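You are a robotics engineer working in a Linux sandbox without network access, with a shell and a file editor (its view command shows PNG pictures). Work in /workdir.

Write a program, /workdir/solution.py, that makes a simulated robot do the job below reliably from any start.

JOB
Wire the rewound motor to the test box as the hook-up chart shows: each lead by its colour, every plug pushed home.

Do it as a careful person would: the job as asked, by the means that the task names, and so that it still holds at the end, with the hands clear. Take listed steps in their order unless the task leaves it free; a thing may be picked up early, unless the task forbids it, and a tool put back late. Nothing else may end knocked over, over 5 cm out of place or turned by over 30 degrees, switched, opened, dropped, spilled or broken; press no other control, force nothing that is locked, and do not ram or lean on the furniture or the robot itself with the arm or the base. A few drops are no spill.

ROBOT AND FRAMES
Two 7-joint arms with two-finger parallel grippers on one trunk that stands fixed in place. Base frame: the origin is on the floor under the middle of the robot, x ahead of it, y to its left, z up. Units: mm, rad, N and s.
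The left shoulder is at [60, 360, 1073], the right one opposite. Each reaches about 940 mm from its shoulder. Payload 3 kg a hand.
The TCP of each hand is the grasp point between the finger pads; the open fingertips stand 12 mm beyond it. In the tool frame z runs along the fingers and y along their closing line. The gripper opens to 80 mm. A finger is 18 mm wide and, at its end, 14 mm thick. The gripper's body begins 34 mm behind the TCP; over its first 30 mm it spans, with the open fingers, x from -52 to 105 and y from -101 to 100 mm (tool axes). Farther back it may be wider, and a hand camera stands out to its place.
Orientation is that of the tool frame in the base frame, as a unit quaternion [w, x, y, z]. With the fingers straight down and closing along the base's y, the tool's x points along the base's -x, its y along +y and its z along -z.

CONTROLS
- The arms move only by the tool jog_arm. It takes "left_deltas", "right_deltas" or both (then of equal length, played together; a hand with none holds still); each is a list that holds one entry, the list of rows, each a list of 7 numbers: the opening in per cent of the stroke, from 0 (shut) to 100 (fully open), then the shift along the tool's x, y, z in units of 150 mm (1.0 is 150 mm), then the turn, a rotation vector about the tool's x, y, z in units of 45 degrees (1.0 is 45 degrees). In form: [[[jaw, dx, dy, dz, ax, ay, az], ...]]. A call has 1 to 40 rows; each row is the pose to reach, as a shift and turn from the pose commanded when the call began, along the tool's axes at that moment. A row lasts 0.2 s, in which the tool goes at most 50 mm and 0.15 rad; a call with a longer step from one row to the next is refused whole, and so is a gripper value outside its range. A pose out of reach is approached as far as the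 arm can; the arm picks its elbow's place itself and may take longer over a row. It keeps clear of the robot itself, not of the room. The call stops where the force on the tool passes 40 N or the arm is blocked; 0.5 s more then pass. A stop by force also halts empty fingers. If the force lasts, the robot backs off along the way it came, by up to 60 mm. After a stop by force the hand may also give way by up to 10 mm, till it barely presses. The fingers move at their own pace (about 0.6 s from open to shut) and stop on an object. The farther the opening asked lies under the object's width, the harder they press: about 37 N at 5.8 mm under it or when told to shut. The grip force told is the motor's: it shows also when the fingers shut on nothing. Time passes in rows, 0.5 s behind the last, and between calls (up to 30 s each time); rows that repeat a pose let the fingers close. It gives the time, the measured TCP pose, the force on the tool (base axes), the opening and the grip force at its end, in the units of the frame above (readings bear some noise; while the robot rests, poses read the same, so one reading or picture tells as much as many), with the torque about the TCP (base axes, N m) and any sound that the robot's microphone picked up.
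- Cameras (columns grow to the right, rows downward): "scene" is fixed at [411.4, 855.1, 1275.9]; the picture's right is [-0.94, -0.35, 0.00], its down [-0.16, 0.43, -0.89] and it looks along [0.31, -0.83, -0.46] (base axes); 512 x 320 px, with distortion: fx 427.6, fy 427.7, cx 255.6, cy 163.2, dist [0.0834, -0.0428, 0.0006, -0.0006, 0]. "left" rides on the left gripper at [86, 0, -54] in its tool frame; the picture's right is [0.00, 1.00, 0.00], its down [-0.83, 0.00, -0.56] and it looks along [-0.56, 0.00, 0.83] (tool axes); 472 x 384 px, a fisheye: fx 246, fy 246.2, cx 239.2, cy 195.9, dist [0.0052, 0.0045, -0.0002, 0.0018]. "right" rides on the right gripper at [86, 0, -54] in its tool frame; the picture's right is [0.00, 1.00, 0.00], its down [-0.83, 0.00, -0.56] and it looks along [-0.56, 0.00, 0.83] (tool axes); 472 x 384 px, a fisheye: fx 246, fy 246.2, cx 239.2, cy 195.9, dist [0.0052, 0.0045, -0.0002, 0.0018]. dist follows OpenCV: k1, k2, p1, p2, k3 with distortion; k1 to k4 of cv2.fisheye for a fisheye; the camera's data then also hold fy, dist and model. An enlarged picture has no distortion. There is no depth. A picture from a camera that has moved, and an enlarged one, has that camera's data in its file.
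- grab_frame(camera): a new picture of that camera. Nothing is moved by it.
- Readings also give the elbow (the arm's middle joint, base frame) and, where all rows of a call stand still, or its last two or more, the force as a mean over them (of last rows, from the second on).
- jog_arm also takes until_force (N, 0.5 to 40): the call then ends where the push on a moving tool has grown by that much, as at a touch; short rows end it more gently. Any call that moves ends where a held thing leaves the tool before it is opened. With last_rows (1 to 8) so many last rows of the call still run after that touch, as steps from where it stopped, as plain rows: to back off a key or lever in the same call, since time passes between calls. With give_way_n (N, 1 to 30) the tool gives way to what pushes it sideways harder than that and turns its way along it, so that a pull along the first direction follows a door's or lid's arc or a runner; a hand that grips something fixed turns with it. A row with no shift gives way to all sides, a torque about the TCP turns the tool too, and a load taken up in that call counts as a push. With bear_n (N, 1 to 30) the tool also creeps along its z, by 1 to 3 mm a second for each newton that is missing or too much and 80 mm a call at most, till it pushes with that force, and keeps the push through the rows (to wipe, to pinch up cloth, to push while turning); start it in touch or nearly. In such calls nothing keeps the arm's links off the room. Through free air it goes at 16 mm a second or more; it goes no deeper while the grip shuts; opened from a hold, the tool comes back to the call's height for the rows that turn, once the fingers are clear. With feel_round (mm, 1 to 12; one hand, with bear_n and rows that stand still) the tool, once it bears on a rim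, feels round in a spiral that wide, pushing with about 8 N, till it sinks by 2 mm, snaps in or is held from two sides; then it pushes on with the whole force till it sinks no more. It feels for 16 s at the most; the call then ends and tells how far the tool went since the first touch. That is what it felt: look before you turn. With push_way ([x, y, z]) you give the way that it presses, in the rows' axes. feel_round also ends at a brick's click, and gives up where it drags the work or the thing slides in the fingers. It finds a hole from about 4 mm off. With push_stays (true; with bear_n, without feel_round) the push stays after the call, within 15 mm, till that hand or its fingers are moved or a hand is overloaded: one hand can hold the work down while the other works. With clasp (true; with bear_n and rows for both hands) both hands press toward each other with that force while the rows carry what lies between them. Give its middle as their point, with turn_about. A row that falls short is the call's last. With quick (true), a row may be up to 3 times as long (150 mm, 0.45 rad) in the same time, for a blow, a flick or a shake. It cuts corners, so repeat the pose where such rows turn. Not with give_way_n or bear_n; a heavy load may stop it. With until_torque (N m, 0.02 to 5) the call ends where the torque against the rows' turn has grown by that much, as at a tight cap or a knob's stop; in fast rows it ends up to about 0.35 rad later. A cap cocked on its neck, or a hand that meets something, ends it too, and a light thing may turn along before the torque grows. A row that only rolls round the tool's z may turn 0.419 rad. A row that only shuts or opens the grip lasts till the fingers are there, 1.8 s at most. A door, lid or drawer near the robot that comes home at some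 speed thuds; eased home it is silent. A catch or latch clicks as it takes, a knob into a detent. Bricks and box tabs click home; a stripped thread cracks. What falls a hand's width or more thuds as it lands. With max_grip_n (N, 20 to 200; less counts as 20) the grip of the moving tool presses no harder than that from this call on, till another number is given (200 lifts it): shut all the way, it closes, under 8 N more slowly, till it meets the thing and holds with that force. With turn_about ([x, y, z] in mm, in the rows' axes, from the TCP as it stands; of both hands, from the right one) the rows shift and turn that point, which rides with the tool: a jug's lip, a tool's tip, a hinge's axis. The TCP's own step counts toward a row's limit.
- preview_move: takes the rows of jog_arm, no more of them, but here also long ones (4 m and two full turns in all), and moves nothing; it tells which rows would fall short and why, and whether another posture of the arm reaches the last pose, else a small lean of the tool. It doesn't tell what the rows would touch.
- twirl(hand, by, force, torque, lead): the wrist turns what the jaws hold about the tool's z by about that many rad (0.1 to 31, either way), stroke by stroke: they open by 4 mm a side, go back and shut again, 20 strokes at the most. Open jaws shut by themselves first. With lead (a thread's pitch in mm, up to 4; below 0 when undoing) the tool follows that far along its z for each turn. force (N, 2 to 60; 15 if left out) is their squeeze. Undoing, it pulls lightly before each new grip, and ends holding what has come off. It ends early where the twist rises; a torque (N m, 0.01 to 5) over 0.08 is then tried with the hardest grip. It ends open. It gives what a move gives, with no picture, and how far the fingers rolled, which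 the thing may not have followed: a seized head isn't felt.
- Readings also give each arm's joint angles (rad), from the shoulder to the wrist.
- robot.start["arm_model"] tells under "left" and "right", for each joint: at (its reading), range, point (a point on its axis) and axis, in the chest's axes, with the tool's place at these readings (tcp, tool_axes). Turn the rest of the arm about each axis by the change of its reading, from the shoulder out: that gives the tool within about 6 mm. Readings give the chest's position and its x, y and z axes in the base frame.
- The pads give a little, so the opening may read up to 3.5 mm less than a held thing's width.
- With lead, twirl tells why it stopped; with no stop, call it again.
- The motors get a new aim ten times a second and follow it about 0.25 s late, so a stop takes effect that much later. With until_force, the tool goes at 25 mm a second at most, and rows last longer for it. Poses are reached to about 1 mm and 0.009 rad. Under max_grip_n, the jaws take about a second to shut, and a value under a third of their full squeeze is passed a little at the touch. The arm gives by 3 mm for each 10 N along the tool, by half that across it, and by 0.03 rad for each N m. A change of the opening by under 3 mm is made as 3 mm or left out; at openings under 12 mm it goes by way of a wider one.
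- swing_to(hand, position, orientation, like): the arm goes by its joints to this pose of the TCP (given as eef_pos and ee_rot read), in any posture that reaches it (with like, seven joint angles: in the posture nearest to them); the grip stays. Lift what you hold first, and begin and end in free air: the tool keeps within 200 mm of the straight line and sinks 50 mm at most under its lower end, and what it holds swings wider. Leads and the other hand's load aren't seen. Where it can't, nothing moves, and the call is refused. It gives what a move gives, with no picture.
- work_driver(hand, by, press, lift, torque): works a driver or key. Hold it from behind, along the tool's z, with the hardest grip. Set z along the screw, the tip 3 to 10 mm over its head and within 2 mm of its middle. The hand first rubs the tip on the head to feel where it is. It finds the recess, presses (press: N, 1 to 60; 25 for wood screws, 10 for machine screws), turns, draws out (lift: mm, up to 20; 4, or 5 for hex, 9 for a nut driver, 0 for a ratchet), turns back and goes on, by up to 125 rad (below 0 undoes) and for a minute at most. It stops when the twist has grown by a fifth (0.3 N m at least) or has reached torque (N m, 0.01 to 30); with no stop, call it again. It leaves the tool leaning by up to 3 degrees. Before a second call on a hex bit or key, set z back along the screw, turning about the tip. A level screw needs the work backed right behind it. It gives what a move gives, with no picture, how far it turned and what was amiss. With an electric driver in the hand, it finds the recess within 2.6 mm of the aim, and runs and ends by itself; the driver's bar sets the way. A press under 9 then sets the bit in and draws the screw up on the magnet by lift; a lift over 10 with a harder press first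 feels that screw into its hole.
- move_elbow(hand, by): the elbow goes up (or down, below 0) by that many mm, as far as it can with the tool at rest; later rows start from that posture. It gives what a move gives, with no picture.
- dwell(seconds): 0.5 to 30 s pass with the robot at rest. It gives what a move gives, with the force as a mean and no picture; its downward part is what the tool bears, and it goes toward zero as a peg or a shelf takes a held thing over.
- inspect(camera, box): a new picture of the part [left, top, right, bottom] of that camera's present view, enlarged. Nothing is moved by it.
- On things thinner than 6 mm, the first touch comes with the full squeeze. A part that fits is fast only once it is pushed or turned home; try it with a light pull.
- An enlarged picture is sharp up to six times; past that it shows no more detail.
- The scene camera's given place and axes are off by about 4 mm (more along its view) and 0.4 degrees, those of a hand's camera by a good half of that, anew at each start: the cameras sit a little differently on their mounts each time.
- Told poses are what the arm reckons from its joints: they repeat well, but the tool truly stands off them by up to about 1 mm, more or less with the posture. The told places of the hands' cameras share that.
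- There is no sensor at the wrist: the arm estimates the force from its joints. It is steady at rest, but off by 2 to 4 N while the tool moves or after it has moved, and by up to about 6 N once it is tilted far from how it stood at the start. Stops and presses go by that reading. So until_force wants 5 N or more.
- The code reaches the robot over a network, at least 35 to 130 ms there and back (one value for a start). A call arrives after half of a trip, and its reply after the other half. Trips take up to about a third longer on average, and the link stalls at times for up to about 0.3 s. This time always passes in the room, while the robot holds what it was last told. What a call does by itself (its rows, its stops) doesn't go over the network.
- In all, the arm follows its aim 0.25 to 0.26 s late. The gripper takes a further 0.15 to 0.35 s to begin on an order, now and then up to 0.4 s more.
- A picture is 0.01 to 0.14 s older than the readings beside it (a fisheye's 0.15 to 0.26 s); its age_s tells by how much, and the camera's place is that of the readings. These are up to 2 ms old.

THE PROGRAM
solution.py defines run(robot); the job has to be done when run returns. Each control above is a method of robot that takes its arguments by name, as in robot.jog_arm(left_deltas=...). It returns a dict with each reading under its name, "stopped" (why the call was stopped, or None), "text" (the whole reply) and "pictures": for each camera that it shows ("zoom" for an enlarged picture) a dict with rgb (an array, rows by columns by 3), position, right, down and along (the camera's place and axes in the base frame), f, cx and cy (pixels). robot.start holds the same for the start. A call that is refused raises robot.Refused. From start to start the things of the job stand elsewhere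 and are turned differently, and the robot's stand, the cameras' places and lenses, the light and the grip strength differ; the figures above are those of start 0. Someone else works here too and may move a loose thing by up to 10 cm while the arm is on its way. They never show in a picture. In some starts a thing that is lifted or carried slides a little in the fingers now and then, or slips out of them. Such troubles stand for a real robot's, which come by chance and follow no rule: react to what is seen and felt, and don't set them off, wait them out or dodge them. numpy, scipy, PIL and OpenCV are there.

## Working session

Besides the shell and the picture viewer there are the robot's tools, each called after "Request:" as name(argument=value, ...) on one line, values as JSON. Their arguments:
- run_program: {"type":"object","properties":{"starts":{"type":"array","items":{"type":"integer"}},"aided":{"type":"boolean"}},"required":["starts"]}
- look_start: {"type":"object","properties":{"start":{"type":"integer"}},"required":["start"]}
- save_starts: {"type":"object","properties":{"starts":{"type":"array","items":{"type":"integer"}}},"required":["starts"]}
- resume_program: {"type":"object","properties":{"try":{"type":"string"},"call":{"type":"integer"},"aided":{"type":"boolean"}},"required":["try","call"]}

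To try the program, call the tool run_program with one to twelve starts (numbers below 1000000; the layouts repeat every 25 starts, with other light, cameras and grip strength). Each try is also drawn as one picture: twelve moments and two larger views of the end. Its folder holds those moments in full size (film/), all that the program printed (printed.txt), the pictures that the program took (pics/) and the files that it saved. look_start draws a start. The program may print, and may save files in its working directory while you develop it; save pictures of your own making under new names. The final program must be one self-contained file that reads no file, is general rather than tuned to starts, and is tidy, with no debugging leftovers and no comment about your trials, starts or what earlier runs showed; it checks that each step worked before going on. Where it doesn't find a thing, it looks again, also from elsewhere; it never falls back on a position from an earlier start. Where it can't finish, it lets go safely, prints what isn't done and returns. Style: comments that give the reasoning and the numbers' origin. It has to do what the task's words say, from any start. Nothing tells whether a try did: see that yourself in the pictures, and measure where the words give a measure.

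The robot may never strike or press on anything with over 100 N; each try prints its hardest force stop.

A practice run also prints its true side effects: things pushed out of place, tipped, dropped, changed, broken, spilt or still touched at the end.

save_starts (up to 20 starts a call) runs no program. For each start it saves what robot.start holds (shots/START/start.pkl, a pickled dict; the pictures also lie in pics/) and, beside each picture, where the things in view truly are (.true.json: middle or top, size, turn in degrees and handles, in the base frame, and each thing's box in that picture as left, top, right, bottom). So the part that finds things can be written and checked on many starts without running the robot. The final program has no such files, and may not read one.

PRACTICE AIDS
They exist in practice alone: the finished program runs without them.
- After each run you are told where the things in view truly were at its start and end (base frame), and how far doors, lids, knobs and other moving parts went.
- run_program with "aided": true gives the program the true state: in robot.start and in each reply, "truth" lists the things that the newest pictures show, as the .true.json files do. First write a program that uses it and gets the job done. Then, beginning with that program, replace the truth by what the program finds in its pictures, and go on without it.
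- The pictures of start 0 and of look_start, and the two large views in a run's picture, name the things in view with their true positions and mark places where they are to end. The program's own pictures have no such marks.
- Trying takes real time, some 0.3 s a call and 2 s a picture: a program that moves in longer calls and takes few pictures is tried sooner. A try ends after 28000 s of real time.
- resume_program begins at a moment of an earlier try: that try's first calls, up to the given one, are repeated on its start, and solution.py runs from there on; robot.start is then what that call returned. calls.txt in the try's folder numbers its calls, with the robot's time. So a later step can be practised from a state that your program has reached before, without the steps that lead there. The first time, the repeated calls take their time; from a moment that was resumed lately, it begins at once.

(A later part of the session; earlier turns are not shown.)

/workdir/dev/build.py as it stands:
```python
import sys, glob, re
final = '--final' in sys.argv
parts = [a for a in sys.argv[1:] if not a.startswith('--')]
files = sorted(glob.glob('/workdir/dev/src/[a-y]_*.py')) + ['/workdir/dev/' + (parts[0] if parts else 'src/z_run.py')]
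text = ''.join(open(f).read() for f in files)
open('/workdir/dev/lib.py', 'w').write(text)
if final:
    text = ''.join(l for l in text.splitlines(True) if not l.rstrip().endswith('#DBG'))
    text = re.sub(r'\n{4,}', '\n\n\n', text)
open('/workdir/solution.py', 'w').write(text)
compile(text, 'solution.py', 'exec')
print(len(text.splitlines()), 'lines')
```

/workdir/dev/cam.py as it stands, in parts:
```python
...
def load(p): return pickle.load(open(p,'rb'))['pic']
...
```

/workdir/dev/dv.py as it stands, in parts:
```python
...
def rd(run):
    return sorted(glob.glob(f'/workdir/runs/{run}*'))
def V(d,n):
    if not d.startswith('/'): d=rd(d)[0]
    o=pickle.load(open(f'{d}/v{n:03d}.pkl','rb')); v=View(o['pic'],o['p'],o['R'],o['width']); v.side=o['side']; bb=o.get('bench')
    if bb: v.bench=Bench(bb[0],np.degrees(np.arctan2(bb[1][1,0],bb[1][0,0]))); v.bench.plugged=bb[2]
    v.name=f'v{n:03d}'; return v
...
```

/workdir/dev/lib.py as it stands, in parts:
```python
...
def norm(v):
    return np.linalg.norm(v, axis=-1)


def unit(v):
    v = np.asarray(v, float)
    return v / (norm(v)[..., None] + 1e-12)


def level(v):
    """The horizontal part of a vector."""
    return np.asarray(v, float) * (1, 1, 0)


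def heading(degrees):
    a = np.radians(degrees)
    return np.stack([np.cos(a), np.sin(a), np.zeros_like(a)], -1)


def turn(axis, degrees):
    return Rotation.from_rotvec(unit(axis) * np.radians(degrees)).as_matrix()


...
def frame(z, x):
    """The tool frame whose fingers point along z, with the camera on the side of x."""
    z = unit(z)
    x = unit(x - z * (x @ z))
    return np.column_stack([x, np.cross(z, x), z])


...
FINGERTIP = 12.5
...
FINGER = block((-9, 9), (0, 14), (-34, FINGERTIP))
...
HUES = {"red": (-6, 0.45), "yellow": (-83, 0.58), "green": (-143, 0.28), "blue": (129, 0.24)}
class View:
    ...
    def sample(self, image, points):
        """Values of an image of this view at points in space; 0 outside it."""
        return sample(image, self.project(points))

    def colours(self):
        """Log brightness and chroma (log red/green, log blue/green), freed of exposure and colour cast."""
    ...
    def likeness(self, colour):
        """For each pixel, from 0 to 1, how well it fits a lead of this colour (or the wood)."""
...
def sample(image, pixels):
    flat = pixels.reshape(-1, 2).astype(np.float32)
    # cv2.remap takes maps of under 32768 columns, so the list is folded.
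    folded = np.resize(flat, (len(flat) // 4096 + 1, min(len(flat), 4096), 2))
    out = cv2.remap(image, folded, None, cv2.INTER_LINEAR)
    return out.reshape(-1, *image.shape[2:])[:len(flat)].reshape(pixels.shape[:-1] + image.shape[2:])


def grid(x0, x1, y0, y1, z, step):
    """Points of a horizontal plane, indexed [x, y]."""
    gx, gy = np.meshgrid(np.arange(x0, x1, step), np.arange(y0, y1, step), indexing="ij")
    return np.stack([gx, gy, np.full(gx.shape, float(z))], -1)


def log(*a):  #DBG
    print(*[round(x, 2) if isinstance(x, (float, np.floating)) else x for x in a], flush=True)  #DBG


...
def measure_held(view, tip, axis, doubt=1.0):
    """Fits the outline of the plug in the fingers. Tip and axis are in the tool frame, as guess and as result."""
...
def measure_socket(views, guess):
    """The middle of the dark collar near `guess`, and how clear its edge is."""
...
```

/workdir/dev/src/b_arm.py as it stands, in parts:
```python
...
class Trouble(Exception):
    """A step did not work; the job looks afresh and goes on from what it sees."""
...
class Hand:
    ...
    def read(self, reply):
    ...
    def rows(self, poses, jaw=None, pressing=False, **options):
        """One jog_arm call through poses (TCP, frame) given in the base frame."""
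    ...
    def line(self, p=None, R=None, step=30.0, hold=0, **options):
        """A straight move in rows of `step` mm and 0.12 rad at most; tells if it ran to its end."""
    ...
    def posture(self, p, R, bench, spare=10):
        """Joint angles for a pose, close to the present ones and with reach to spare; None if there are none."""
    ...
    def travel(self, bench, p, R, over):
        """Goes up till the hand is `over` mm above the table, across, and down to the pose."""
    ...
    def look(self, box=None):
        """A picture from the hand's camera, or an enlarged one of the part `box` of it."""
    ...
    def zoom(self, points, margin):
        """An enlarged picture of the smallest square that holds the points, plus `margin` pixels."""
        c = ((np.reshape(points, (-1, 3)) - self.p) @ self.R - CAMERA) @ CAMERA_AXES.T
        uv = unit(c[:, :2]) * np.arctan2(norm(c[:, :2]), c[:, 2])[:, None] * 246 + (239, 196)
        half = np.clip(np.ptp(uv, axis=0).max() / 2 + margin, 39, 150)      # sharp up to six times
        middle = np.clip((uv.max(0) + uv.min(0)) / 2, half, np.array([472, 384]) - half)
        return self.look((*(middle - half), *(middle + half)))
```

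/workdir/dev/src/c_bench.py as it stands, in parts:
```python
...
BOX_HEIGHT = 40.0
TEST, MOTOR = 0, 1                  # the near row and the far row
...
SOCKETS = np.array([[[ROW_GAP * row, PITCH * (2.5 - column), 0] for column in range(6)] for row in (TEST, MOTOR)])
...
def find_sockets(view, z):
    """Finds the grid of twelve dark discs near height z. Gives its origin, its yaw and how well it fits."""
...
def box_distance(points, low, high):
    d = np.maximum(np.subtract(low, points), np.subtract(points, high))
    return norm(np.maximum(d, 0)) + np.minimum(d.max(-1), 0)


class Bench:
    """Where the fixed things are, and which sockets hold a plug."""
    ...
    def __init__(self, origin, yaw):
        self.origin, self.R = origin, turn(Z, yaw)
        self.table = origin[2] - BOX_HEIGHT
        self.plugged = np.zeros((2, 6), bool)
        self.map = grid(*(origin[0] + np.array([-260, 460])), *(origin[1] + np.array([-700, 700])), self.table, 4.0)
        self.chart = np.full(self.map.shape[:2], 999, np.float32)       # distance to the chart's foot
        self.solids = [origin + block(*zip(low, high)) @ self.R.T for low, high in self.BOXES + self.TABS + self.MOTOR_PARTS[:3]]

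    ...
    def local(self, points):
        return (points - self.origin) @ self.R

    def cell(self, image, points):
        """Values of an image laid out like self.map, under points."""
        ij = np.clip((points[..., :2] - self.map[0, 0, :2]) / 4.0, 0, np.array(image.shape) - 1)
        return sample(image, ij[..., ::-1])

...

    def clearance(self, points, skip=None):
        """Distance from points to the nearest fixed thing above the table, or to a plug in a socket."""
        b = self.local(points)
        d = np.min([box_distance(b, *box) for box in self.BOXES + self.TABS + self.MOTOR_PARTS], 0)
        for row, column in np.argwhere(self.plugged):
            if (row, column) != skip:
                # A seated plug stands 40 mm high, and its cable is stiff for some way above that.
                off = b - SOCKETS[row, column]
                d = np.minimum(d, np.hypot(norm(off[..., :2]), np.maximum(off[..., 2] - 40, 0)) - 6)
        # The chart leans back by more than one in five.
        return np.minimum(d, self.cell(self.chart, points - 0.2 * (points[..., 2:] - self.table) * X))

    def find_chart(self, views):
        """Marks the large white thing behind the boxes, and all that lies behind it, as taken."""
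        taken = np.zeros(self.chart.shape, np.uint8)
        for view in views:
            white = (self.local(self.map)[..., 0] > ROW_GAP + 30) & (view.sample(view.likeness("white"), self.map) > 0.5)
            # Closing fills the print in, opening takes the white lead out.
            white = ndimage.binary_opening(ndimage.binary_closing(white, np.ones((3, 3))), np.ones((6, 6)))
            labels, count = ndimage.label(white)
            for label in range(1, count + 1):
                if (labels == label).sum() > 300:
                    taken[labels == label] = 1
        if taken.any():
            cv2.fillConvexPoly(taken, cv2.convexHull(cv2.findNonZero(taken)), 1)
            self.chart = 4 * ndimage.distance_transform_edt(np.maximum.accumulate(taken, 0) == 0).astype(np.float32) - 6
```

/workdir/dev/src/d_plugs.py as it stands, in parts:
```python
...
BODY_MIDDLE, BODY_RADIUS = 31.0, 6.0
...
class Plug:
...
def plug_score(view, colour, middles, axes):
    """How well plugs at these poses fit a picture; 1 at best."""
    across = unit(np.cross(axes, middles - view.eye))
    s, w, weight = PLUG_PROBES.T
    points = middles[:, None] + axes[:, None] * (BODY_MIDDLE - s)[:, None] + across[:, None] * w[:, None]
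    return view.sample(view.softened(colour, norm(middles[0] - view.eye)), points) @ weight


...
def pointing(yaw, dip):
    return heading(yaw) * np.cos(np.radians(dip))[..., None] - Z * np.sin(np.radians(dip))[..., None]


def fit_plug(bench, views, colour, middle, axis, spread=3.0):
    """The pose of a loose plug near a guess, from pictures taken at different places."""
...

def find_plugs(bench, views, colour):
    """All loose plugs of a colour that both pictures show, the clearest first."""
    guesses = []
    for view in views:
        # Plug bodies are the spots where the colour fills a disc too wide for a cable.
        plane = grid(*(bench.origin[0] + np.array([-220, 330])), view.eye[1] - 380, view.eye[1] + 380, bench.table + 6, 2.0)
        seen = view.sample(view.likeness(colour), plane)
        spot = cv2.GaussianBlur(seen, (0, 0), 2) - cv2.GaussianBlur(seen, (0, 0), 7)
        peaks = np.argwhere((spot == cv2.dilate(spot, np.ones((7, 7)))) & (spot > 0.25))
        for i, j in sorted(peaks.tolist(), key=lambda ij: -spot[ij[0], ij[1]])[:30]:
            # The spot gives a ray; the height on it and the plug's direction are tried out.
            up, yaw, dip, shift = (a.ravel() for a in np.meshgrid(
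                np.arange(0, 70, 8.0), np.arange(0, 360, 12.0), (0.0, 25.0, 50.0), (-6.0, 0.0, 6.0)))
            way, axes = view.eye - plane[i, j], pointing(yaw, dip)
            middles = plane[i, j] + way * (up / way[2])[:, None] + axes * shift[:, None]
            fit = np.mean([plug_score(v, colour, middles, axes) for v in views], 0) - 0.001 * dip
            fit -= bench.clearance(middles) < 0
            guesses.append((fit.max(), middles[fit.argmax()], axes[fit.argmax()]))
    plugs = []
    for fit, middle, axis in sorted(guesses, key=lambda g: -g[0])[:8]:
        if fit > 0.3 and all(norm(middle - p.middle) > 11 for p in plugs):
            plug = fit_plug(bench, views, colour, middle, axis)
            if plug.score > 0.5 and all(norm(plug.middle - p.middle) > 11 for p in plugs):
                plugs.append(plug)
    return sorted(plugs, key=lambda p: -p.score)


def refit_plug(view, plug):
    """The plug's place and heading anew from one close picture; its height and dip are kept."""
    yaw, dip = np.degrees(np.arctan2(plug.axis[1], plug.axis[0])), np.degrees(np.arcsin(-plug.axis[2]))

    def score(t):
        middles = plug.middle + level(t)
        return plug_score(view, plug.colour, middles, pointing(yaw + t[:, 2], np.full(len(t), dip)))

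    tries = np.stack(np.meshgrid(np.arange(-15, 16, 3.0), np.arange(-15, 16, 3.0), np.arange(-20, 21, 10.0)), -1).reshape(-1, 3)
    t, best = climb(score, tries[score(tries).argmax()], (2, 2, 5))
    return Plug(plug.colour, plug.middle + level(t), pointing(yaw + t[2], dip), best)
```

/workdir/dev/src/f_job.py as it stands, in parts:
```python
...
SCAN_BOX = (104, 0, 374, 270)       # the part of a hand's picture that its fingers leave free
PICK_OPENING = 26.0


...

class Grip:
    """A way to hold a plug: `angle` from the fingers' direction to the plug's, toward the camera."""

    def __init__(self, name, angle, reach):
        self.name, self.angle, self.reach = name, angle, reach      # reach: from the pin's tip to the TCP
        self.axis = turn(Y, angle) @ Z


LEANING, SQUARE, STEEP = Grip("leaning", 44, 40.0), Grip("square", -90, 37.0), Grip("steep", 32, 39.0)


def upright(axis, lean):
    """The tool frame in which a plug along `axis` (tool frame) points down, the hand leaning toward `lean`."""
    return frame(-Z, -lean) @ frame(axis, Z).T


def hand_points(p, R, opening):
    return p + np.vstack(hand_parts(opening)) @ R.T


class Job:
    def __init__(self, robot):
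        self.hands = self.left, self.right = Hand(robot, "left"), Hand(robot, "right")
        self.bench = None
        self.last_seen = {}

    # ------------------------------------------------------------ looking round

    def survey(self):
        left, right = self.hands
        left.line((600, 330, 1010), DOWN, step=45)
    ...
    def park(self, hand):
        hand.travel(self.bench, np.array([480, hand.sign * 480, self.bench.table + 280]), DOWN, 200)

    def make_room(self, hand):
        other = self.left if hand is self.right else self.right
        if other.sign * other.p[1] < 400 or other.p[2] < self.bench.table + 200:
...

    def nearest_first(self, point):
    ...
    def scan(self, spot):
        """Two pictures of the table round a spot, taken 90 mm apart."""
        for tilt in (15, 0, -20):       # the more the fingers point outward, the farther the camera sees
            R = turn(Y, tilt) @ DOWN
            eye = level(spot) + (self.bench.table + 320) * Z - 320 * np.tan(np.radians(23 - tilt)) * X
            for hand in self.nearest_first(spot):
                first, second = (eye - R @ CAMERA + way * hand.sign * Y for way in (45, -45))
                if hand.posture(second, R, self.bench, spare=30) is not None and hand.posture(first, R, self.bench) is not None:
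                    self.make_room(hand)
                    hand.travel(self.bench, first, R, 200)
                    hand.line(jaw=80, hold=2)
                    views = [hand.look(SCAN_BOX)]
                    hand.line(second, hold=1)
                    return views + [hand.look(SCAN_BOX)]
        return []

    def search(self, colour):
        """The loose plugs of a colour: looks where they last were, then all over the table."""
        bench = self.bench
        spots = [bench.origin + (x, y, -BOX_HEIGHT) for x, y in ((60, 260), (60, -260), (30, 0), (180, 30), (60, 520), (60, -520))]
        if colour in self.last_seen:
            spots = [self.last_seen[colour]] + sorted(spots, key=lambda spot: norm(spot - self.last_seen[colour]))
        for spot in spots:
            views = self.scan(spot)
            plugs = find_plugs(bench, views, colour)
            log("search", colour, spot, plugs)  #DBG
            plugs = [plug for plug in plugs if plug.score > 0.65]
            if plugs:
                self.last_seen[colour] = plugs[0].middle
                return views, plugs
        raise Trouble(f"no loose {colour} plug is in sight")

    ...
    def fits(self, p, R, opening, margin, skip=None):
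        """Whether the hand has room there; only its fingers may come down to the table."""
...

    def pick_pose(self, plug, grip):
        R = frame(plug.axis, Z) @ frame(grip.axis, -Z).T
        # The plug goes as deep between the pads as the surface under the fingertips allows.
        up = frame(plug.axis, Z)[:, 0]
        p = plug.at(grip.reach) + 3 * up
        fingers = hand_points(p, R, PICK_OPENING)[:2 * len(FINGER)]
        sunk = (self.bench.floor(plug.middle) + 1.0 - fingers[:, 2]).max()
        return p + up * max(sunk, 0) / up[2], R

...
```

View /workdir/dev/m1.png

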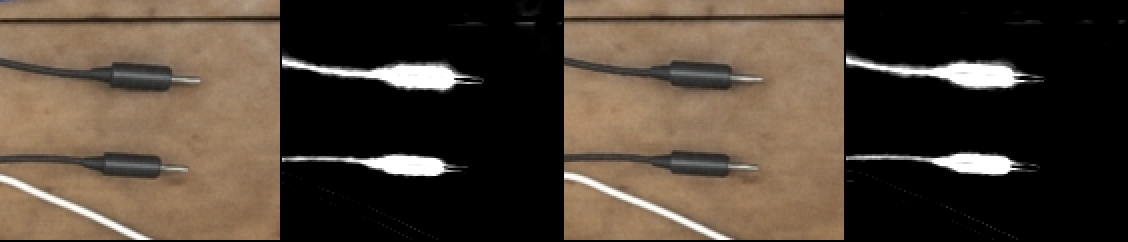

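```bash
cd /workdir/dev; python - <<'EOF'
s=open('src/d_plugs.py').read()
a=s.index('def find_plugs'); b=s.index('def refit_plug')
s=s[:a]+'''def find_plugs(bench, views, colour):
    """All loose plugs of a colour that both pictures show, the clearest first."""
    up, yaw, dip, shift = (a.ravel() for a in np.meshgrid(
        np.arange(0, 70, 8.0), np.arange(0, 360, 12.0), (0.0, 25.0, 50.0), (-6.0, 0.0, 6.0)))
    axes, guesses = pointing(yaw, dip), []
    for view in views:
        # Plug bodies are the spots where the colour fills a disc too wide for a cable.
        plane = grid(*(bench.origin[0] + np.array([-220, 400])), view.eye[1] - 380, view.eye[1] + 380, bench.table + 6, 2.0)
        seen = view.sample(view.likeness(colour), plane)
        spot = cv2.GaussianBlur(seen, (0, 0), 2) - cv2.GaussianBlur(seen, (0, 0), 7)
        peaks = np.argwhere((spot == cv2.dilate(spot, np.ones((7, 7)))) & (spot > 0.25))
        for i, j in sorted(peaks.tolist(), key=lambda ij: -spot[ij[0], ij[1]])[:30]:
            # The spot gives a ray; the height on it and the plug's direction are tried out.
            way = view.eye - plane[i, j]
            middles = plane[i, j] + way * (up / way[2])[:, None] + axes * shift[:, None]
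            fit = np.mean([plug_score(v, colour, middles, axes) for v in views], 0) - 0.001 * dip
            fit -= bench.to_seated(middles) < 14
            for k in {fit.argmax(), (fit - dip - up).argmax()}:         # the best of all, and the best on the table
                guesses.append((fit[k], middles[k], axes[k]))
    tried, plugs = [], []
    for fit, middle, axis in sorted(guesses, key=lambda g: -g[0]):
        if fit > 0.3 and len(tried) < 8 and all(norm(middle - p.middle) + 20 * norm(axis - p.axis) > 11 for p in tried):
            tried.append(fit_plug(bench, views, colour, middle, axis))
    for plug in sorted(tried, key=lambda p: -p.score):
        if plug.score > 0.55 and bench.to_seated(plug.middle) > 10 and all(norm(plug.middle - p.middle) > 13 for p in plugs):
            plugs.append(plug)
    return plugs


'''+s[b:]
open('src/d_plugs.py','w').write(s)

s=open('src/c_bench.py').read()
a=s.index('    def clearance'); b=s.index('    def find_chart')
s=s[:a]+'''    def to_seated(self, points, skip=None):
        """Distance from points to the nearest plug that sits in a socket; it stands 40 mm high."""
        b, d = self.local(points), 999.0
        for row, column in np.argwhere(self.plugged):
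            if (row, column) != skip:
                off = b - SOCKETS[row, column]
                d = np.minimum(d, np.hypot(norm(off[..., :2]), np.maximum(off[..., 2] - 40, 0)) - 6)
        return d

    def clearance(self, points, skip=None):
        """Distance from points to the nearest fixed thing above the table, or to a seated plug."""
        d = np.min([box_distance(self.local(points), *box) for box in self.BOXES + self.TABS + self.MOTOR_PARTS], 0)
        # The chart leans back by more than one in five.
        chart = self.cell(self.chart, points - 0.2 * (points[..., 2:] - self.table) * X)
        return np.minimum(np.minimum(d, chart), self.to_seated(points, skip))

    def note_leads(self, views):
        """Brings the map of where each lead lies up to date, as far as the pictures reach."""
        points = self.map + 4 * Z
        shown = np.min([view.sample(np.ones(view.rgb.shape[:2], np.float32), points) for view in views], 0) > 0.99
        for colour in (*HUES, "black", "white"):
            there = np.min([view.sample(cv2.dilate(view.likeness(colour), np.ones((3, 3))), points) for view in views], 0) > 0.6
            self.leads[colour] = np.where(shown, there, self.leads.get(colour, False))

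    def free_room(self, points, colour):
        """Distance from points on the table to the leads of other colours."""
        taken = np.any([there for other, there in self.leads.items() if other != colour], 0)
        return self.cell(4 * ndimage.distance_transform_edt(~taken).astype(np.float32), points)

'''+s[b:]
s=s.replace('''        self.plugged = np.zeros((2, 6), bool)
''','''        self.plugged, self.leads = np.zeros((2, 6), bool), {}
''')
open('src/c_bench.py','w').write(s)

s=open('src/f_job.py').read()
a=s.index('class Grip:'); b=s.index('def upright')
s=s[:a]+'''class Grip:
    """A way to hold a plug: `angle` from the fingers' direction to the plug's, toward the camera."""

    def __init__(self, angle, reach, skew=0, play=14):
        self.angle, self.axis = angle, turn(Y, angle) @ Z
        self.reach = reach      # from the pin's tip to the TCP
        self.skew = skew        # a plug that lies askew between the fingers turns straight as they shut
        self.opening = (12 + 18 * abs(np.sin(np.radians(skew)))) / np.cos(np.radians(skew)) + play
        self.cost = abs(skew) / 25 + (14 - play) / 10

    def variants(self, most):
        return [Grip(self.angle, self.reach, skew, play) for skew in range(-most, most + 1, 15) for play in (14, 9)]

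    def pose(self, plug, floor):
        """Where the hand takes the plug: as deep between the pads as the floor under the fingertips allows."""
        axes = frame(turn(Z, self.skew) @ plug.axis, Z)
        R, up = axes @ frame(self.axis, -Z).T, axes[:, 0]
        p = plug.at(self.reach) + 3 * up
        sunk = floor + 1.0 - hand_points(p, R, self.opening)[:2 * len(FINGER), 2].min()
        return p + up * max(sunk, 0) / up[2], R

    def __repr__(self):  #DBG
        return f"<grip {self.angle} skew {self.skew} open {self.opening:.0f}>"  #DBG


LEANING, SQUARE, STEEP = Grip(44, 40.0), Grip(-90, 37.0), Grip(32, 39.0)
ANY_GRIPS = [Grip(sign * angle, 33.0) for angle in (90, 65, 115, 45, 135) for sign in (-1, 1)]


'''+s[b:]
s=s.replace("PICK_OPENING = 26.0\n","")
s=s.replace('''                    return views + [hand.look(SCAN_BOX)]
        return []''','''                    views.append(hand.look(SCAN_BOX))
                    self.bench.note_leads(views)
                    return views
        return []''')
a=s.index('    def pick_pose');
s=s[:a]+'''    def reaches(self, hand, plug, grip):
        p, R = grip.pose(plug, self.bench.floor(plug.middle))
        return (all(self.fits(p + rise * Z, R, grip.opening, 4) for rise in (0, 25, 50))
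                and hand.posture(p, R, self.bench) is not None)

    def choose_grip(self, hand, plug, grips, views):
        """Of the grips that the hand can take, the plainest one with nothing else under its fingers."""
        def cost(grip):
            p, R = grip.pose(plug, self.bench.floor(plug.middle))
            swept = np.array([(x, side * y, FINGERTIP - 2) for x in (-8, -4, 0, 4, 8) for side in (-1, 1)
                              for y in np.linspace(9, grip.opening / 2 + 13, 7)])
            bare = np.max([view.sample(view.likeness("wood"), p + swept @ R.T) for view in views], 0)
            return grip.cost + 12 * (1 - bare.mean()) + 1 - abs(R[2, 2])

        return next((grip for grip in sorted(grips, key=cost) if self.reaches(hand, plug, grip)), None)

    def plan_lean(self, hand, grip, row, col):
        """Which way the hand leans while it plugs in: toward the robot, and to its shoulder if it must."""
        socket = self.bench.socket(row, col)
        for yaw in ((19, 10, 0, 30, 40) if row == MOTOR else (0, 10, 19)):
            lean = heading(180 - hand.sign * yaw)
            R = upright(grip.axis, lean)
            p = socket + (grip.reach - 6) * Z + 9 * lean
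            if self.fits(p, R, 12, 0, (row, col)) and hand.posture(p, R, self.bench, spare=25) is not None:
                return lean

    def resting_places(self, colour, side):
        """Places for a lead's second plug while its first is in the motor's socket; the roomiest first."""
        bench = self.bench
        ways = heading(side * np.arange(70, 146, 5.0))
        spots = level(bench.socket(MOTOR, column(colour, MOTOR))) + 225 * ways + (bench.table + BODY_RADIUS) * Z
        worth = np.minimum(bench.free_room(spots, colour), 55) + np.minimum(bench.clearance(spots), 80)
        worth -= 60 * norm(ways - heading(side * 110.0))
        return [Plug(colour, spots[k], ways[k], 1) for k in np.argsort(-worth)]

    def open_places(self, colour, near):
        """Places in the open for a plug of a lead that is loose at both ends; roomy and near ones first."""
        bench = self.bench
        spots = (bench.origin + grid(-90, 151, -460, 461, BODY_RADIUS - BOX_HEIGHT, 30.0)).reshape(-1, 3)
        room = np.minimum(bench.free_room(spots, colour), bench.clearance(spots) - 20)
        order = np.argsort(0.05 * norm(spots - near) - np.minimum(room, 65))
        return [Plug(colour, spots[k], heading(yaw), 1) for k in order[:60] if room[k] > 35 for yaw in (-90.0, 90.0, 0.0)]

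    # ------------------------------------------------------------ picking and plugging

    def pick(self, hand, plug, grip):
        """Takes a loose plug. Gives its tip and axis in the tool frame."""
        floor = self.bench.floor(plug.middle)
        p, R = grip.pose(plug, floor)
        log("   pick", hand.side, plug, grip)  #DBG
        self.make_room(hand)
        hand.jaw = grip.opening
        hand.travel(self.bench, p + 50 * Z, R, 200)
        for k in range(3):
            view = hand.zoom([plug.at(-15), plug.at(75)], 15)
            seen = refit_plug(view, plug)
            log("   close", seen)  #DBG
            if seen.score < 0.65:
                raise Trouble(f"the {plug.colour} plug is no longer there")
            moved, plug = norm(seen.middle - plug.middle), seen
            p, R = grip.pose(plug, floor)
            hand.line(p + 14 * Z, R, hold=1)
            if moved < 3 and k > 0:
                break
        hand.line(p, step=4, until_force=8)
        hand.grip(0)
        log("   gripped", hand.width, "z", hand.p[2] - p[2])  #DBG
        if not 10.3 < hand.width < 12.4:
            hand.grip(grip.opening)
            hand.line(hand.aim + 50 * Z)
            raise Trouble(f"the fingers did not close on the {plug.colour} plug alone")
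        axis = unit(plug.axis @ hand.R * (1, 0, 1)) if grip.skew == 0 else grip.axis
        tip = ((plug.at(grip.reach) - hand.p) @ hand.R + grip.reach * axis) * (1, 0, 1)
        log("   prior", tip, axis)  #DBG
        return tip, axis

    def see_held(self, hand, tip, axis, doubt):
        if not 10.3 < hand.width < 12.4:
            raise Trouble("the plug has slipped out of the fingers")
        view = hand.zoom(hand.p + np.array([tip + 6 * axis, tip - 60 * axis]) @ hand.R.T, 12)
        return measure_held(view, tip, axis, doubt)

    def glide(self, hand, tip, target, R):
        """Brings the held plug's tip to the target, on the lowest level way that is free."""
        start = hand.aim + hand.aim_R @ tip
        way = level(start) + np.linspace(0, 1, 12)[:, None] * level(target - start)
        for z in target[2] + np.array([0, 20, 40, 60]):
            if all(self.fits(at + z * Z - R @ tip, R, 12, 3) and self.bench.clearance(at + z * Z) > 6 for at in way):
                break
        for at in (way[0] + z * Z, way[-1] + z * Z, target):
            if norm(at - R @ tip - hand.aim) > 0.1 and not hand.line(at - R @ tip, R, hold=2 * (norm(at - target) < 0.1)):
                raise Trouble("something is in the way to the socket")

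    def enter(self, hand, tip, axis, row, col, lean):
        """Brings the held plug over its socket and its pin half-way in."""
        socket = self.bench.socket(row, col)
        tip, axis, fit = self.see_held(hand, tip, axis, 1.5)
        R = upright(axis, lean)
        # The hole is seen from two places. Under a square grip the plug itself hides it from lower down.
        over = socket + (14 if row == MOTOR else 28) * Z
        aside = np.cross(Z, lean) * np.sign(np.cross(Z, lean) @ (hand.p - socket))
        places = [over + 30 * aside, over - 30 * aside, over + 40 * Z]
        views = []
        for at in (next((at for at in places if self.fits(at - R @ tip, R, 12, 2) and self.bench.clearance(at) > 6), places[-1]), over):
            self.glide(hand, tip, at, R)
            views.append(hand.zoom(socket, 39))
        hole, clear = measure_socket(views, socket)
        tip, axis, fit = self.see_held(hand, tip, axis, 0.6)
        log("   hole", hole - socket, clear, "tilt", R @ axis)  #DBG
        for k, (deep, side) in enumerate(((0, 0), (1, 0), (-1, 0), (2, 0), (-2, 0), (0.5, 1), (-0.5, -1), (0.5, -1), (-0.5, 1), (3, 0), (-3, 0))):
            spot = hole - 1.1 * deep * lean + side * np.cross(Z, lean) - R @ tip
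            hand.rows([(level(hand.aim) + (spot[2] + 4) * Z, R)] * (k > 0) + [(spot + h * Z, R) for h in (6, 4, 3, 2, 1, 0, -1, -2.5, -4, -5.5, -7)], pressing=True)
            at = hand.p + hand.R @ tip - hole
            log("   poke", deep, side, at, hand.force)  #DBG
            if at[2] < -3.0:
                return tip, hole
        raise Trouble("the pin did not find the hole")

    def push_home(self, hand, tip, row, hole, lean):
        if row == MOTOR:
            # Leaning this far, the camera would meet the test box. The half-seated plug stands by
            # itself, so the fingers let go and take it again more steeply.
            stem = hand.p + hand.R @ (tip * (1, 0, 1))
            hand.grip(18)
            hand.line(stem + STEEP.reach * Z + 4 * lean, upright(STEEP.axis, lean), hold=1)
            hand.grip(0)
            tip = (stem - hand.p) @ hand.R + tip * Y
        # Pushed up, the arm yields outward too, by a fifth as much; the push leans against that.
        way = unit(0.13 * unit(level(hand.kin.shoulder - hand.p)) - Z)
        for force, rock in ((31, 0), (34, 2), (35, 4)):
            mouth, R = level(hand.aim + hand.aim_R @ tip) + hole[2] * Z, hand.aim_R
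            tilts = [turn(heading(45.0 * k), rock * min(k / 8, 1)) for k in range(1, 41)]
            hand.rows([(mouth + T @ (hand.aim - mouth) + 0.9 * k * way, T @ R) for k, T in enumerate(tilts, 1)], until_force=force)
            log("   pushed", rock, (hand.p + hand.R @ tip - hole), hand.force, [l for l in hand.text.split("\\n") if "heard" in l])  #DBG
            snapped = "snap" in hand.text
            if snapped:
                break
        hand.grip(20)
        log("   open", hand.p + hand.R @ tip - hole, hand.force)  #DBG
        hand.aim, hand.aim_R = hand.p, hand.R
        hand.line(hand.aim - 45 * hand.aim_R[:, 2])
        return snapped

    def plug_in(self, hand, plug, grip, row, lean):
        bench, colour = self.bench, plug.colour
        col = column(colour, row)
        tip, axis = self.pick(hand, plug, grip)
        R = upright(axis, lean)
        if row == MOTOR:
            spot = self.last_seen[colour] = self.resting_places(colour, np.sign(bench.local(plug.middle)[1]))[0].middle
            log("   rest", spot)  #DBG
            hand.travel(bench, spot + 220 * Z - R @ tip, R, 150)
        else:
            hand.travel(bench, bench.socket(row, col) + 70 * Z - 15 * X - R @ tip, R, 95)
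        tip, hole = self.enter(hand, tip, axis, row, col, lean)
        self.push_home(hand, tip, row, hole, lean)
        bench.plugged[row, col] = True

    def move_plug(self, hand, plug, grip, place):
        """Lays a plug down at a better place."""
        log("   move to", place)  #DBG
        self.pick(hand, plug, grip)
        p, R = Grip(grip.angle, grip.reach).pose(place, self.bench.table)
        hand.travel(self.bench, p + 20 * Z, R, 95)
        hand.line(p + 1.5 * Z, step=4, until_force=8)
        hand.grip(24)
        hand.line(hand.aim + 50 * Z)
        self.last_seen[plug.colour] = place.middle

    def advance(self, colour, row):
        """Plugs one end of a lead in, or else lays it so that this can be done next."""
        col, wanted = column(colour, row), LEANING if row == MOTOR else SQUARE
        views, plugs = self.search(colour)
        leans = {hand: self.plan_lean(hand, wanted, row, col) for hand in self.nearest_first(plugs[0].middle)}
        able = [hand for hand in leans if leans[hand] is not None]
        for most in (0, 30):
            for plug in plugs:
                for hand in able:
                    grip = self.choose_grip(hand, plug, wanted.variants(most), views)
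                    if grip:
                        return self.plug_in(hand, plug, grip, row, leans[hand])
        for plug in plugs:
            side = np.sign(self.bench.local(plug.middle)[1])
            places = self.open_places(colour, plug.middle) if row == MOTOR else self.resting_places(colour, side) + self.resting_places(colour, -side)
            for hand in self.nearest_first(plug.middle):
                grip = self.choose_grip(hand, plug, [g for grip in ANY_GRIPS for g in grip.variants(45)], views)
                for place in places if grip else ():
                    if any(self.reaches(h, place, wanted) for h in able) and self.reaches(hand, place, Grip(grip.angle, grip.reach)):
                        return self.move_plug(hand, plug, grip, place)
        raise Trouble(f"no hand can take a {colour} plug as it lies")
'''
s=s.replace("plugs = [plug for plug in plugs if plug.score > 0.65]","plugs = [plug for plug in plugs if plug.score > 0.68]")
open('src/f_job.py','w').write(s)
EOF
cat > e4.py <<'EOF'


def run(robot):
    job = Job(robot)
    job.survey()
    for colour in ('yellow', 'black', 'red', 'white', 'green', 'blue'):
        for k in range(6):
            row = TEST if job.bench.plugged[MOTOR, column(colour, MOTOR)] else MOTOR
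            if job.bench.plugged[row, column(colour, row)]:
                break
            log('=====', colour, row)
            try:
                job.advance(colour, row)
            except Trouble as e:
                log('TROUBLE', e)
    job.scan(job.bench.origin + (50, 0, -40))
    job.park(job.left); job.park(job.right)
    log(job.bench.plugged)
EOF
python build.py e4.py; cat > t7.py <<'EOF'
from dv import *
import sys
class R: pass
r=R(); r.start=pickle.load(open('/workdir/shots/0/start.pkl','rb'))
for st in range(25,37):
    d=rd(f'013_start{st}')[0]
    v1=V(d,1); o,yaw,fit=find_sockets(v1,760)
    job=Job(r); b=job.bench=Bench(level(o)+760*Z,yaw)
    vs=[V(d,n) for n in (1,3,4,5,6)]
    for v in vs: v.bench=b
    b.find_chart([vs[0],vs[3]])
    b.note_leads(vs[1:3]); b.note_leads(vs[3:5])
    job.plug_in=lambda hand,plug,grip,row,lean: print('    IN',hand.side,plug,grip)
    job.move_plug=lambda hand,plug,grip,place: print('    MOVE',hand.side,plug,grip,place)
    print(st,o)
    for colour in ('yellow','green','white','black'):
        views=vs[3:5] if colour in('yellow','green') else vs[1:3]
        t=time.time()
        plugs=[p for p in find_plugs(b,views,colour) if p.score>0.68]
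        job.search=lambda c:(views,plugs)
        try:
            if plugs: job.advance(colour,MOTOR)
            else: print('    none',colour)
        except Trouble as e: print('   ',e,plugs)
EOF
python t7.py 2>&1 | grep -v grid
```

```text
1062 lines
25 [649.69 -49.84 756.65]
    IN left <yellow [661.3 228.6 726. ] yaw -98 dip -0 s 0.92> <grip 44 skew 0 open 26>
    IN left <green [798.9 168.5 726. ] yaw -80 dip -0 s 0.81> <grip 44 skew 0 open 26>
    IN right <white [ 769.6 -255.7  726. ] yaw 72 dip -0 s 0.92> <grip 44 skew 0 open 26>
    IN right <black [ 667.6 -314.2  726. ] yaw 87 dip -0 s 0.83> <grip 44 skew 0 open 26>
26 [ 696.69 -150.2   761.74]
    MOVE left <yellow [702.2  93.6 764.4] yaw -101 dip 4 s 0.90> <grip -115 skew 0 open 26> <yellow [696.7 139.8 726. ] yaw 90 dip -0 s 1.00>
    IN left <green [811.1  96.9 726. ] yaw -110 dip -0 s 0.88> <grip 44 skew 30 open 38>
    IN right <white [ 825.7 -408.5  726. ] yaw 72 dip -0 s 0.91> <grip 44 skew 0 open 26>
    IN right <black [ 736.9 -362.9  726. ] yaw 85 dip -0 s 0.84> <grip 44 skew 0 open 26>
27 [648.83  -2.08 764.27]
    IN left <yellow [647.2 265.1 733.8] yaw -85 dip -0 s 0.92> <grip 44 skew 0 open 26>
    no hand can take a green plug as it lies [<green [852.8 126.  726. ] yaw -99 dip -0 s 0.83>, <green [895.7 119.4 726. ] yaw -97 dip -0 s 0.79>]
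    IN right <white [ 780.8 -238.9  726. ] yaw 77 dip -0 s 0.90> <grip 44 skew 0 open 26>
    IN right <black [ 673.2 -253.5  726. ] yaw 80 dip -0 s 0.87> <grip 44 skew 0 open 26>
28 [643.14  -2.53 761.9 ]
    IN left <yellow [686.1 241.5 726. ] yaw -103 dip -0 s 0.92> <grip 44 skew 0 open 26>
    IN left <green [771.2 249.5 726. ] yaw -92 dip -0 s 0.83> <grip 44 skew 0 open 26>
    IN right <white [ 785.5 -251.8  726. ] yaw 104 dip -0 s 0.91> <grip 44 skew -15 open 31>
    none black
29 [693.16   0.23 759.83]
    IN left <yellow [710.6 246.3 757.1] yaw -73 dip -0 s 0.91> <grip 44 skew 0 open 26>
    IN left <green [811.4 225.3 726. ] yaw -83 dip -0 s 0.87> <grip 44 skew 0 open 26>
    IN right <white [ 777.3 -282.2  726. ] yaw 96 dip -0 s 0.90> <grip 44 skew 0 open 26>
    IN right <black [ 699.1 -239.5  726. ] yaw 99 dip -0 s 0.80> <grip 44 skew 0 open 26>
30 [646.41 -99.78 759.17]
    IN left <yellow [674.6 142.9 756.7] yaw -106 dip 0 s 0.92> <grip 44 skew 0 open 26>
    IN left <green [865.  106.7 726. ] yaw -63 dip -0 s 0.86> <grip 44 skew 0 open 26>
    IN right <white [ 768.3 -349.1  726. ] yaw 95 dip -0 s 0.93> <grip 44 skew 0 open 26>
    IN right <black [ 668.8 -333.3  726. ] yaw 102 dip -0 s 0.75> <grip 44 skew 0 open 26>
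31 [647.3   -0.51 761.79]
    IN left <yellow [685.5 224.8 726. ] yaw -74 dip -0 s 0.94> <grip 44 skew 0 open 26>
    IN left <green [797.9 200.5 726. ] yaw -70 dip -0 s 0.85> <grip 44 skew 0 open 26>
    IN right <white [ 802.9 -221.5  756.5] yaw 63 dip 0 s 0.87> <grip 44 skew 0 open 26>
    IN right <black [ 726.  -245.7  726. ] yaw 84 dip -0 s 0.81> <grip 44 skew 0 open 26>
32 [647.4   -1.24 762.77]
    IN left <yellow [682.5 199.4 726. ] yaw -117 dip -0 s 0.91> <grip 44 skew 0 open 26>
    IN left <green [852.7 150.5 726. ] yaw -94 dip -0 s 0.82> <grip 44 skew 15 open 31>
    IN right <white [ 772.1 -258.7  726. ] yaw 90 dip -0 s 0.92> <grip 44 skew 0 open 26>
    IN right <black [ 694.4 -246.   726. ] yaw 91 dip -0 s 0.80> <grip 44 skew 0 open 26>
33 [ 696.24 -101.08  761.16]
    MOVE left <yellow [705.1 163.  758. ] yaw -122 dip -0 s 0.92> <grip -65 skew 0 open 26> <yellow [726.2 188.9 726. ] yaw 0 dip -0 s 1.00>
    IN left <green [855.5 139.4 726. ] yaw -80 dip -0 s 0.83> <grip 44 skew 30 open 38>
    IN right <white [ 821.8 -374.4  726. ] yaw 110 dip -0 s 0.90> <grip 44 skew -30 open 38>
    IN right <black [ 726.8 -340.4  726. ] yaw 72 dip -0 s 0.74> <grip 44 skew 0 open 26>
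34 [696.02 -98.98 759.98]
    MOVE right <yellow [724.1 153.6 757.6] yaw -96 dip 0 s 0.92> <grip 115 skew -15 open 31> <yellow [ 726. -529.  726.] yaw -90 dip -0 s 1.00>
    IN left <green [828.9 108.3 726. ] yaw -77 dip -0 s 0.85> <grip 44 skew 0 open 26>
    IN right <white [ 812.1 -309.2  739.8] yaw 80 dip 0 s 0.88> <grip 44 skew 0 open 26>
    IN right <black [ 733.4 -299.4  726. ] yaw 86 dip -0 s 0.75> <grip 44 skew 0 open 26>
35 [ 648.74 -147.56  759.17]
    IN left <yellow [672.1  74.2 759.8] yaw -120 dip 0 s 0.92> <grip 44 skew 0 open 26>
    IN left <green [751.7 142.4 726. ] yaw -117 dip -0 s 0.92> <grip 44 skew 0 open 26>
    IN right <white [ 730.  -393.1  726. ] yaw 90 dip -0 s 0.94> <grip 44 skew 0 open 26>
    IN right <black [ 695.3 -390.8  726. ] yaw 75 dip -0 s 0.83> <grip 44 skew 0 open 26>
36 [ 697.41 -104.8   763.98]
    MOVE left <yellow [704.7 124.8 757.9] yaw -89 dip 0 s 0.91> <grip -90 skew 0 open 26> <yellow [607.4  65.2 726. ] yaw 0 dip -0 s 1.00>
    IN left <green [744.1 181.  726. ] yaw -88 dip -0 s 0.92> <grip 44 skew 0 open 26>
    IN right <white [ 809.2 -332.1  759.7] yaw 107 dip -0 s 0.89> <grip 44 skew -30 open 38>
    IN right <black [ 720.5 -326.7  726. ] yaw 85 dip -0 s 0.84> <grip 44 skew 0 open 26>
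```

```bash
cd /workdir/dev; python -c "
from dv import *
d=rd('013_start26')[0]
for n in range(1,7):
    v=V(d,n); print(n,v.side,v.eye,v.axes[2],v.focal,v.rgb.shape)
"
```

```text
1 right [ 594.1  -60.1 1056.9] [ 0.56 -0.   -0.83] [246.  246.2] (384, 472, 3)
2 right [ 594.1  -60.1 1056.9] [ 0.56 -0.   -0.83] [243.1 243.1] (472, 472, 3)
3 right [ 634.3 -379.8 1056.5] [ 0.56  0.   -0.83] [246.  246.2] (384, 472, 3)
4 right [ 634.3 -379.9 1056.5] [ 0.56  0.   -0.83] [363.8 363.8] (472, 472, 3)
5 left [ 634.8  220.7 1054.6] [ 0.56 -0.   -0.83] [246.  246.2] (384, 472, 3)
6 left [ 634.9  220.5 1054.5] [ 0.56  0.   -0.83] [363.8 363.8] (472, 472, 3)
```

Request:
run_program(starts=[0,1])

```text
start 0: the program ran to its end; ended at 860 s after 568 calls; force stops 1, the hardest at 44 N; side effects: none; picture: runs/017_start0/film.png
truly, at the start (base frame, mm): red test lead middle [614.0, 246.0, 722.0]; red plug middle [560.0, 155.0, 726.0], turned -13.0 degrees; red plug middle [602.0, 141.0, 726.0], turned 148.0 degrees; blue test lead middle [604.0, -404.0, 723.0]; blue plug middle [575.0, -303.0, 726.0], turned 173.0 degrees; blue plug middle [619.0, -300.0, 726.0], turned 116.0 degrees; yellow test lead middle [691.0, 324.0, 722.0]; yellow plug middle [655.0, 225.0, 726.0], turned -5.0 degrees; yellow plug middle [698.0, 219.0, 726.0], turned 164.0 degrees; black test lead middle [679.0, -416.0, 723.0]; black plug middle [665.0, -311.0, 726.0], turned 165.0 degrees; black plug middle [709.0, -315.0, 726.0], turned 5.0 degrees; green test lead middle [799.0, 270.0, 722.0]; green plug middle [795.0, 165.0, 726.0], turned 15.0 degrees; green plug middle [838.0, 172.0, 726.0], turned -176.0 degrees; white test lead middle [757.0, -358.0, 723.0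]
truly, at the end (base frame, mm): red test lead middle [691.0, -6.0, 815.0]; red plug middle [762.0, 10.0, 772.0], turned 163.0 degrees; red plug middle [647.0, 50.0, 772.0], turned -81.0 degrees; blue test lead middle [802.0, -201.0, 766.0]; blue plug middle [762.0, -150.0, 772.0], turned 20.0 degrees; blue plug middle [708.0, -271.0, 727.0], turned -54.0 degrees; yellow test lead middle [732.0, -8.0, 787.0]; yellow plug middle [762.0, -70.0, 772.0], turned 175.0 degrees; yellow plug middle [647.0, -30.0, 772.0], turned -28.0 degrees; black test lead middle [791.0, -134.0, 783.0]; black plug middle [762.0, -30.0, 772.0], turned 21.0 degrees; black plug middle [726.0, -246.0, 727.0], turned 108.0 degrees; green test lead middle [695.0, -15.0, 816.0]; green plug middle [647.0, -110.0, 772.0], turned 35.0 degrees; green plug middle [762.0, 50.0, 772.0], turned -152.0 degrees; white test lead middle [739.0, -189.0, 752.0]
89> <grip -90 skew 0 open 26>
   picture 109 right t 690.0
   close <blue [ 706.9 -274.1  725.8] yaw -140 dip -0 s 0.92>
   picture 110 right t 691.2
   close <blue [ 707.4 -274.3  725.8] yaw -140 dip -0 s 0.81>
   gripped 15.7 z 0.2
TROUBLE the fingers did not close on the blue plug alone
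===== blue 0
   picture 111 right t 713.2
   picture 112 right t 714.8
search blue [ 706.84 -276.1   725.8 ] [<blue [ 709.1 -276.   725.8] yaw -142 dip -0 s 0.90>]
   pick right <blue [ 709.1 -276.   725.8] yaw -142 dip -0 s 0.90> <grip -90 skew 0 open 26>
   picture 113 right t 725.2
   close <blue [ 709.4 -272.2  725.8] yaw -141 dip -0 s 0.90>
   picture 114 right t 726.5
   close <blue [ 709.1 -273.   725.8] yaw -141 dip -0 s 0.77>
   gripped 15.5 z 0.3
TROUBLE the fingers did not close on the blue plug alone
===== blue 0
   picture 115 right t 748.6
   picture 116 right t 750.2
search blue [ 709.07 -276.04  725.8 ] [<blue [ 709.6 -275.3  725.8] yaw -143 dip -0 s 0.89>]
   pick right <blue [ 709.6 -275.3  725.8] yaw -143 dip -0 s 0.89> <grip -90 skew 0 open 26>
   picture 117 right t 760.6
   close <blue [ 709.5 -271.2  725.8] yaw -142 dip -0 s 0.90>
   picture 118 right t 761.8
   close <blue [ 708.8 -272.2  725.8] yaw -142 dip -0 s 0.77>
   gripped 15.5 z 0.4
TROUBLE the fingers did not close on the blue plug alone
===== blue 0
   picture 119 right t 784.1
   picture 120 right t 785.5
search blue [ 709.59 -275.26  725.8 ] [<blue [ 709.9 -273.7  725.8] yaw -144 dip -0 s 0.91>]
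   pick right <blue [ 709.9 -273.7  725.8] yaw -144 dip -0 s 0.91> <grip -90 skew 0 open 26>
   picture 121 right t 795.5
   close <blue [ 710.4 -270.   725.8] yaw -144 dip -0 s 0.91>
   picture 122 right t 796.8
   close <blue [ 709.4 -271.5  725.8] yaw -144 dip -0 s 0.77>
   gripped 15.4 z 0.2
TROUBLE the fingers did not close on the blue plug alone
===== blue 0
   picture 123 right t 818.5
   picture 124 right t 819.9
search blue [ 709.91 -273.75  725.8 ] [<blue [ 709.7 -272.5  725.8] yaw -145 dip -0 s 0.90>]
   pick right <blue [ 709.7 -272.5  725.8] yaw -145 dip -0 s 0.90> <grip -90 skew 0 open 26>
   picture 125 right t 829.7
   close <blue [ 710.  -269.2  725.8] yaw -144 dip -0 s 0.90>
   picture 126 right t 831.0
   close <blue [ 709.4 -270.1  725.8] yaw -144 dip -0 s 0.77>
   gripped 15.5 z 0.8
TROUBLE the fingers did not close on the blue plug alone
   picture 127 right t 854.1
   picture 128 right t 855.8
[[ True False  True False  True False]
 [ True  True  True  True  True  True]]

start 1: the program ran to its end; ended at 1001 s after 706 calls; force stops 2, the hardest at 56 N; side effects: none; picture: runs/017_start1/film.png
truly, at the start (base frame, mm): red test lead middle [592.0, 137.0, 722.0]; red plug middle [612.0, 34.0, 726.0], turned -164.0 degrees; red plug middle [653.0, 51.0, 726.0], turned -170.0 degrees; blue test lead middle [665.0, -480.0, 723.0]; blue plug middle [631.0, -381.0, 726.0], turned 176.0 degrees; blue plug middle [675.0, -376.0, 726.0], turned 118.0 degrees; yellow test lead middle [758.0, 171.0, 722.0]; yellow plug middle [713.0, 76.0, 726.0], turned -9.0 degrees; yellow plug middle [756.0, 66.0, 726.0], turned 159.0 degrees; black test lead middle [749.0, -466.0, 723.0]; black plug middle [737.0, -361.0, 726.0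], turned 164.0 degrees; black plug middle [780.0, -366.0, 726.0], turned 4.0 degrees; green test lead middle [869.0, 185.0, 722.0]; green plug middle [813.0, 96.0, 726.0], turned -14.0 degrees; green plug middle [854.0, 81.0, 726.0], turned 154.0 degrees; white test lead middle [814.0, -511.0, 723.0]
truly, at the end (base frame, mm): red test lead middle [741.0, -102.0, 817.0]; red plug middle [812.0, -90.0, 772.0], turned 158.0 degrees; red plug middle [697.0, -50.0, 772.0], turned -80.0 degrees; blue test lead middle [771.0, -177.0, 826.0]; blue plug middle [812.0, -250.0, 772.0], turned 20.0 degrees; blue plug middle [697.0, -90.0, 772.0], turned -72.0 degrees; yellow test lead middle [787.0, -50.0, 751.0]; yellow plug middle [812.0, -170.0, 772.0], turned -165.0 degrees; yellow plug middle [848.0, 43.0, 726.0], turned -157.0 degrees; black test lead middle [867.0, -211.0, 787.0]; black plug middle [812.0, -130.0, 772.0], turned 18.0 degrees; black plug middle [806.0, -308.0, 728.0], turned -58.0 degrees; green test lead middle [872.0, -13.0, 760.0]; green plug middle [812.0, -50.0, 772.0], turned 169.0 degrees; green plug middle [912.0, -119.0, 726.0], turned 4.0 degrees; white test lead middle [820.0, -310.0, 743.0]
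ight <blue [ 629.4 -384.3  724.7] yaw 97 dip -0 s 0.91> <grip 44 skew 0 open 26>
   picture 177 right t 898.6
   close <blue [ 631.8 -386.2  724.7] yaw 97 dip -0 s 0.99>
   picture 178 right t 899.9
   close <blue [ 630.3 -385.   724.7] yaw 97 dip -0 s 0.99>
   gripped 10.8 z -0.06
   prior [20.18  0.   35.49] [ 0.69 -0.    0.72]
   rest [ 731.04 -463.8   724.7 ]
   picture 179 right t 910.7
   held [ 0.79 -0.92  5.49 -0.04  0.68 -0.  ] fit 7.33 base 2.08 tip [24.66 -0.49 32.27]
   picture 180 right t 915.1
   picture 181 right t 916.3
   picture 182 right t 916.3
   held [-0.14  0.28  0.02  0.02 -0.07  0.  ] fit 8.87 base 2.66 tip [24.59 -0.26 32.14]
   hole [-2.58 -0.57  2.6 ] 0.65 tilt [-0. -0. -1.]
   poke 0 0 [ 1.11  0.81 -0.48] [ 0.9  3.2 11.5]
   poke 1 0 [ 1.72  1.38 -6.1 ] [3.8 5.5 2.9]
   stopped right [ 804.1 -252.1  784.4] stopped in row 36 (right hand): the force on the tool changed by as much as was asked; the commanded pose now lies on the row's line, as far along as the tool got [0.8 3.3 3. ]
   pushed 0 [  3.18   1.49 -16.63] [0.8 3.3 3. ] ['heard: snap']
   open [  1.39   1.21 -16.59] [1.1 2.3 1.2]
===== blue 0
   picture 183 right t 943.7
   picture 184 right t 945.3
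search blue [ 731.04 -463.8   724.7 ] [<blue [ 753.1 -355.2  724.7] yaw -141 dip -0 s 0.93>]
   pick right <blue [ 753.1 -355.2  724.7] yaw -141 dip -0 s 0.93> <grip -90 skew 0 open 26>
   picture 185 right t 954.9
   close <blue [ 752.5 -357.   724.7] yaw -141 dip -0 s 0.91>
   picture 186 right t 956.1
   close <blue [ 751.4 -357.8  724.7] yaw -141 dip -0 s 0.81>
   gripped 11.2 z 0.1
   prior [-36.84   0.     7.6 ] [-1.  0.  0.]
   picture 187 right t 968.9
   held [-4.7   0.33  4.77  1.49 -0.36  0.  ] fit 5.65 base 2.28 tip [-32.13  -0.07   1.89]
   picture 188 right t 971.7
   picture 189 right t 972.9
   picture 190 right t 972.9
   held [ 0.72  0.37 -0.59 -0.05  0.23  0.  ] fit 6.13 base 2.28 tip [-32.87  -0.59   2.49]
   hole [-0.65  3.52  5.91] 0.31 tilt [ 0.  0. -1.]
   poke 0 0 [ 0.71 -0.29 -6.59] [2.8 4.8 2. ]
   stopped right [691.  -89.7 777.3] stopped in row 32 (right hand): the force on the tool changed by as much as was asked; the commanded pose now lies on the row's line, as far along as the tool got [6.4 6.7 1. ]
   pushed 0 [  2.27  -0.09 -20.04] [6.4 6.7 1. ] ['heard: snap']
   open [ -0.09  -1.14 -19.78] [3.2 4.3 1.1]
   picture 191 right t 995.1
   picture 192 right t 996.5
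[[ True  True False False False False]
 [ True  True  True  True  True  True]]
```

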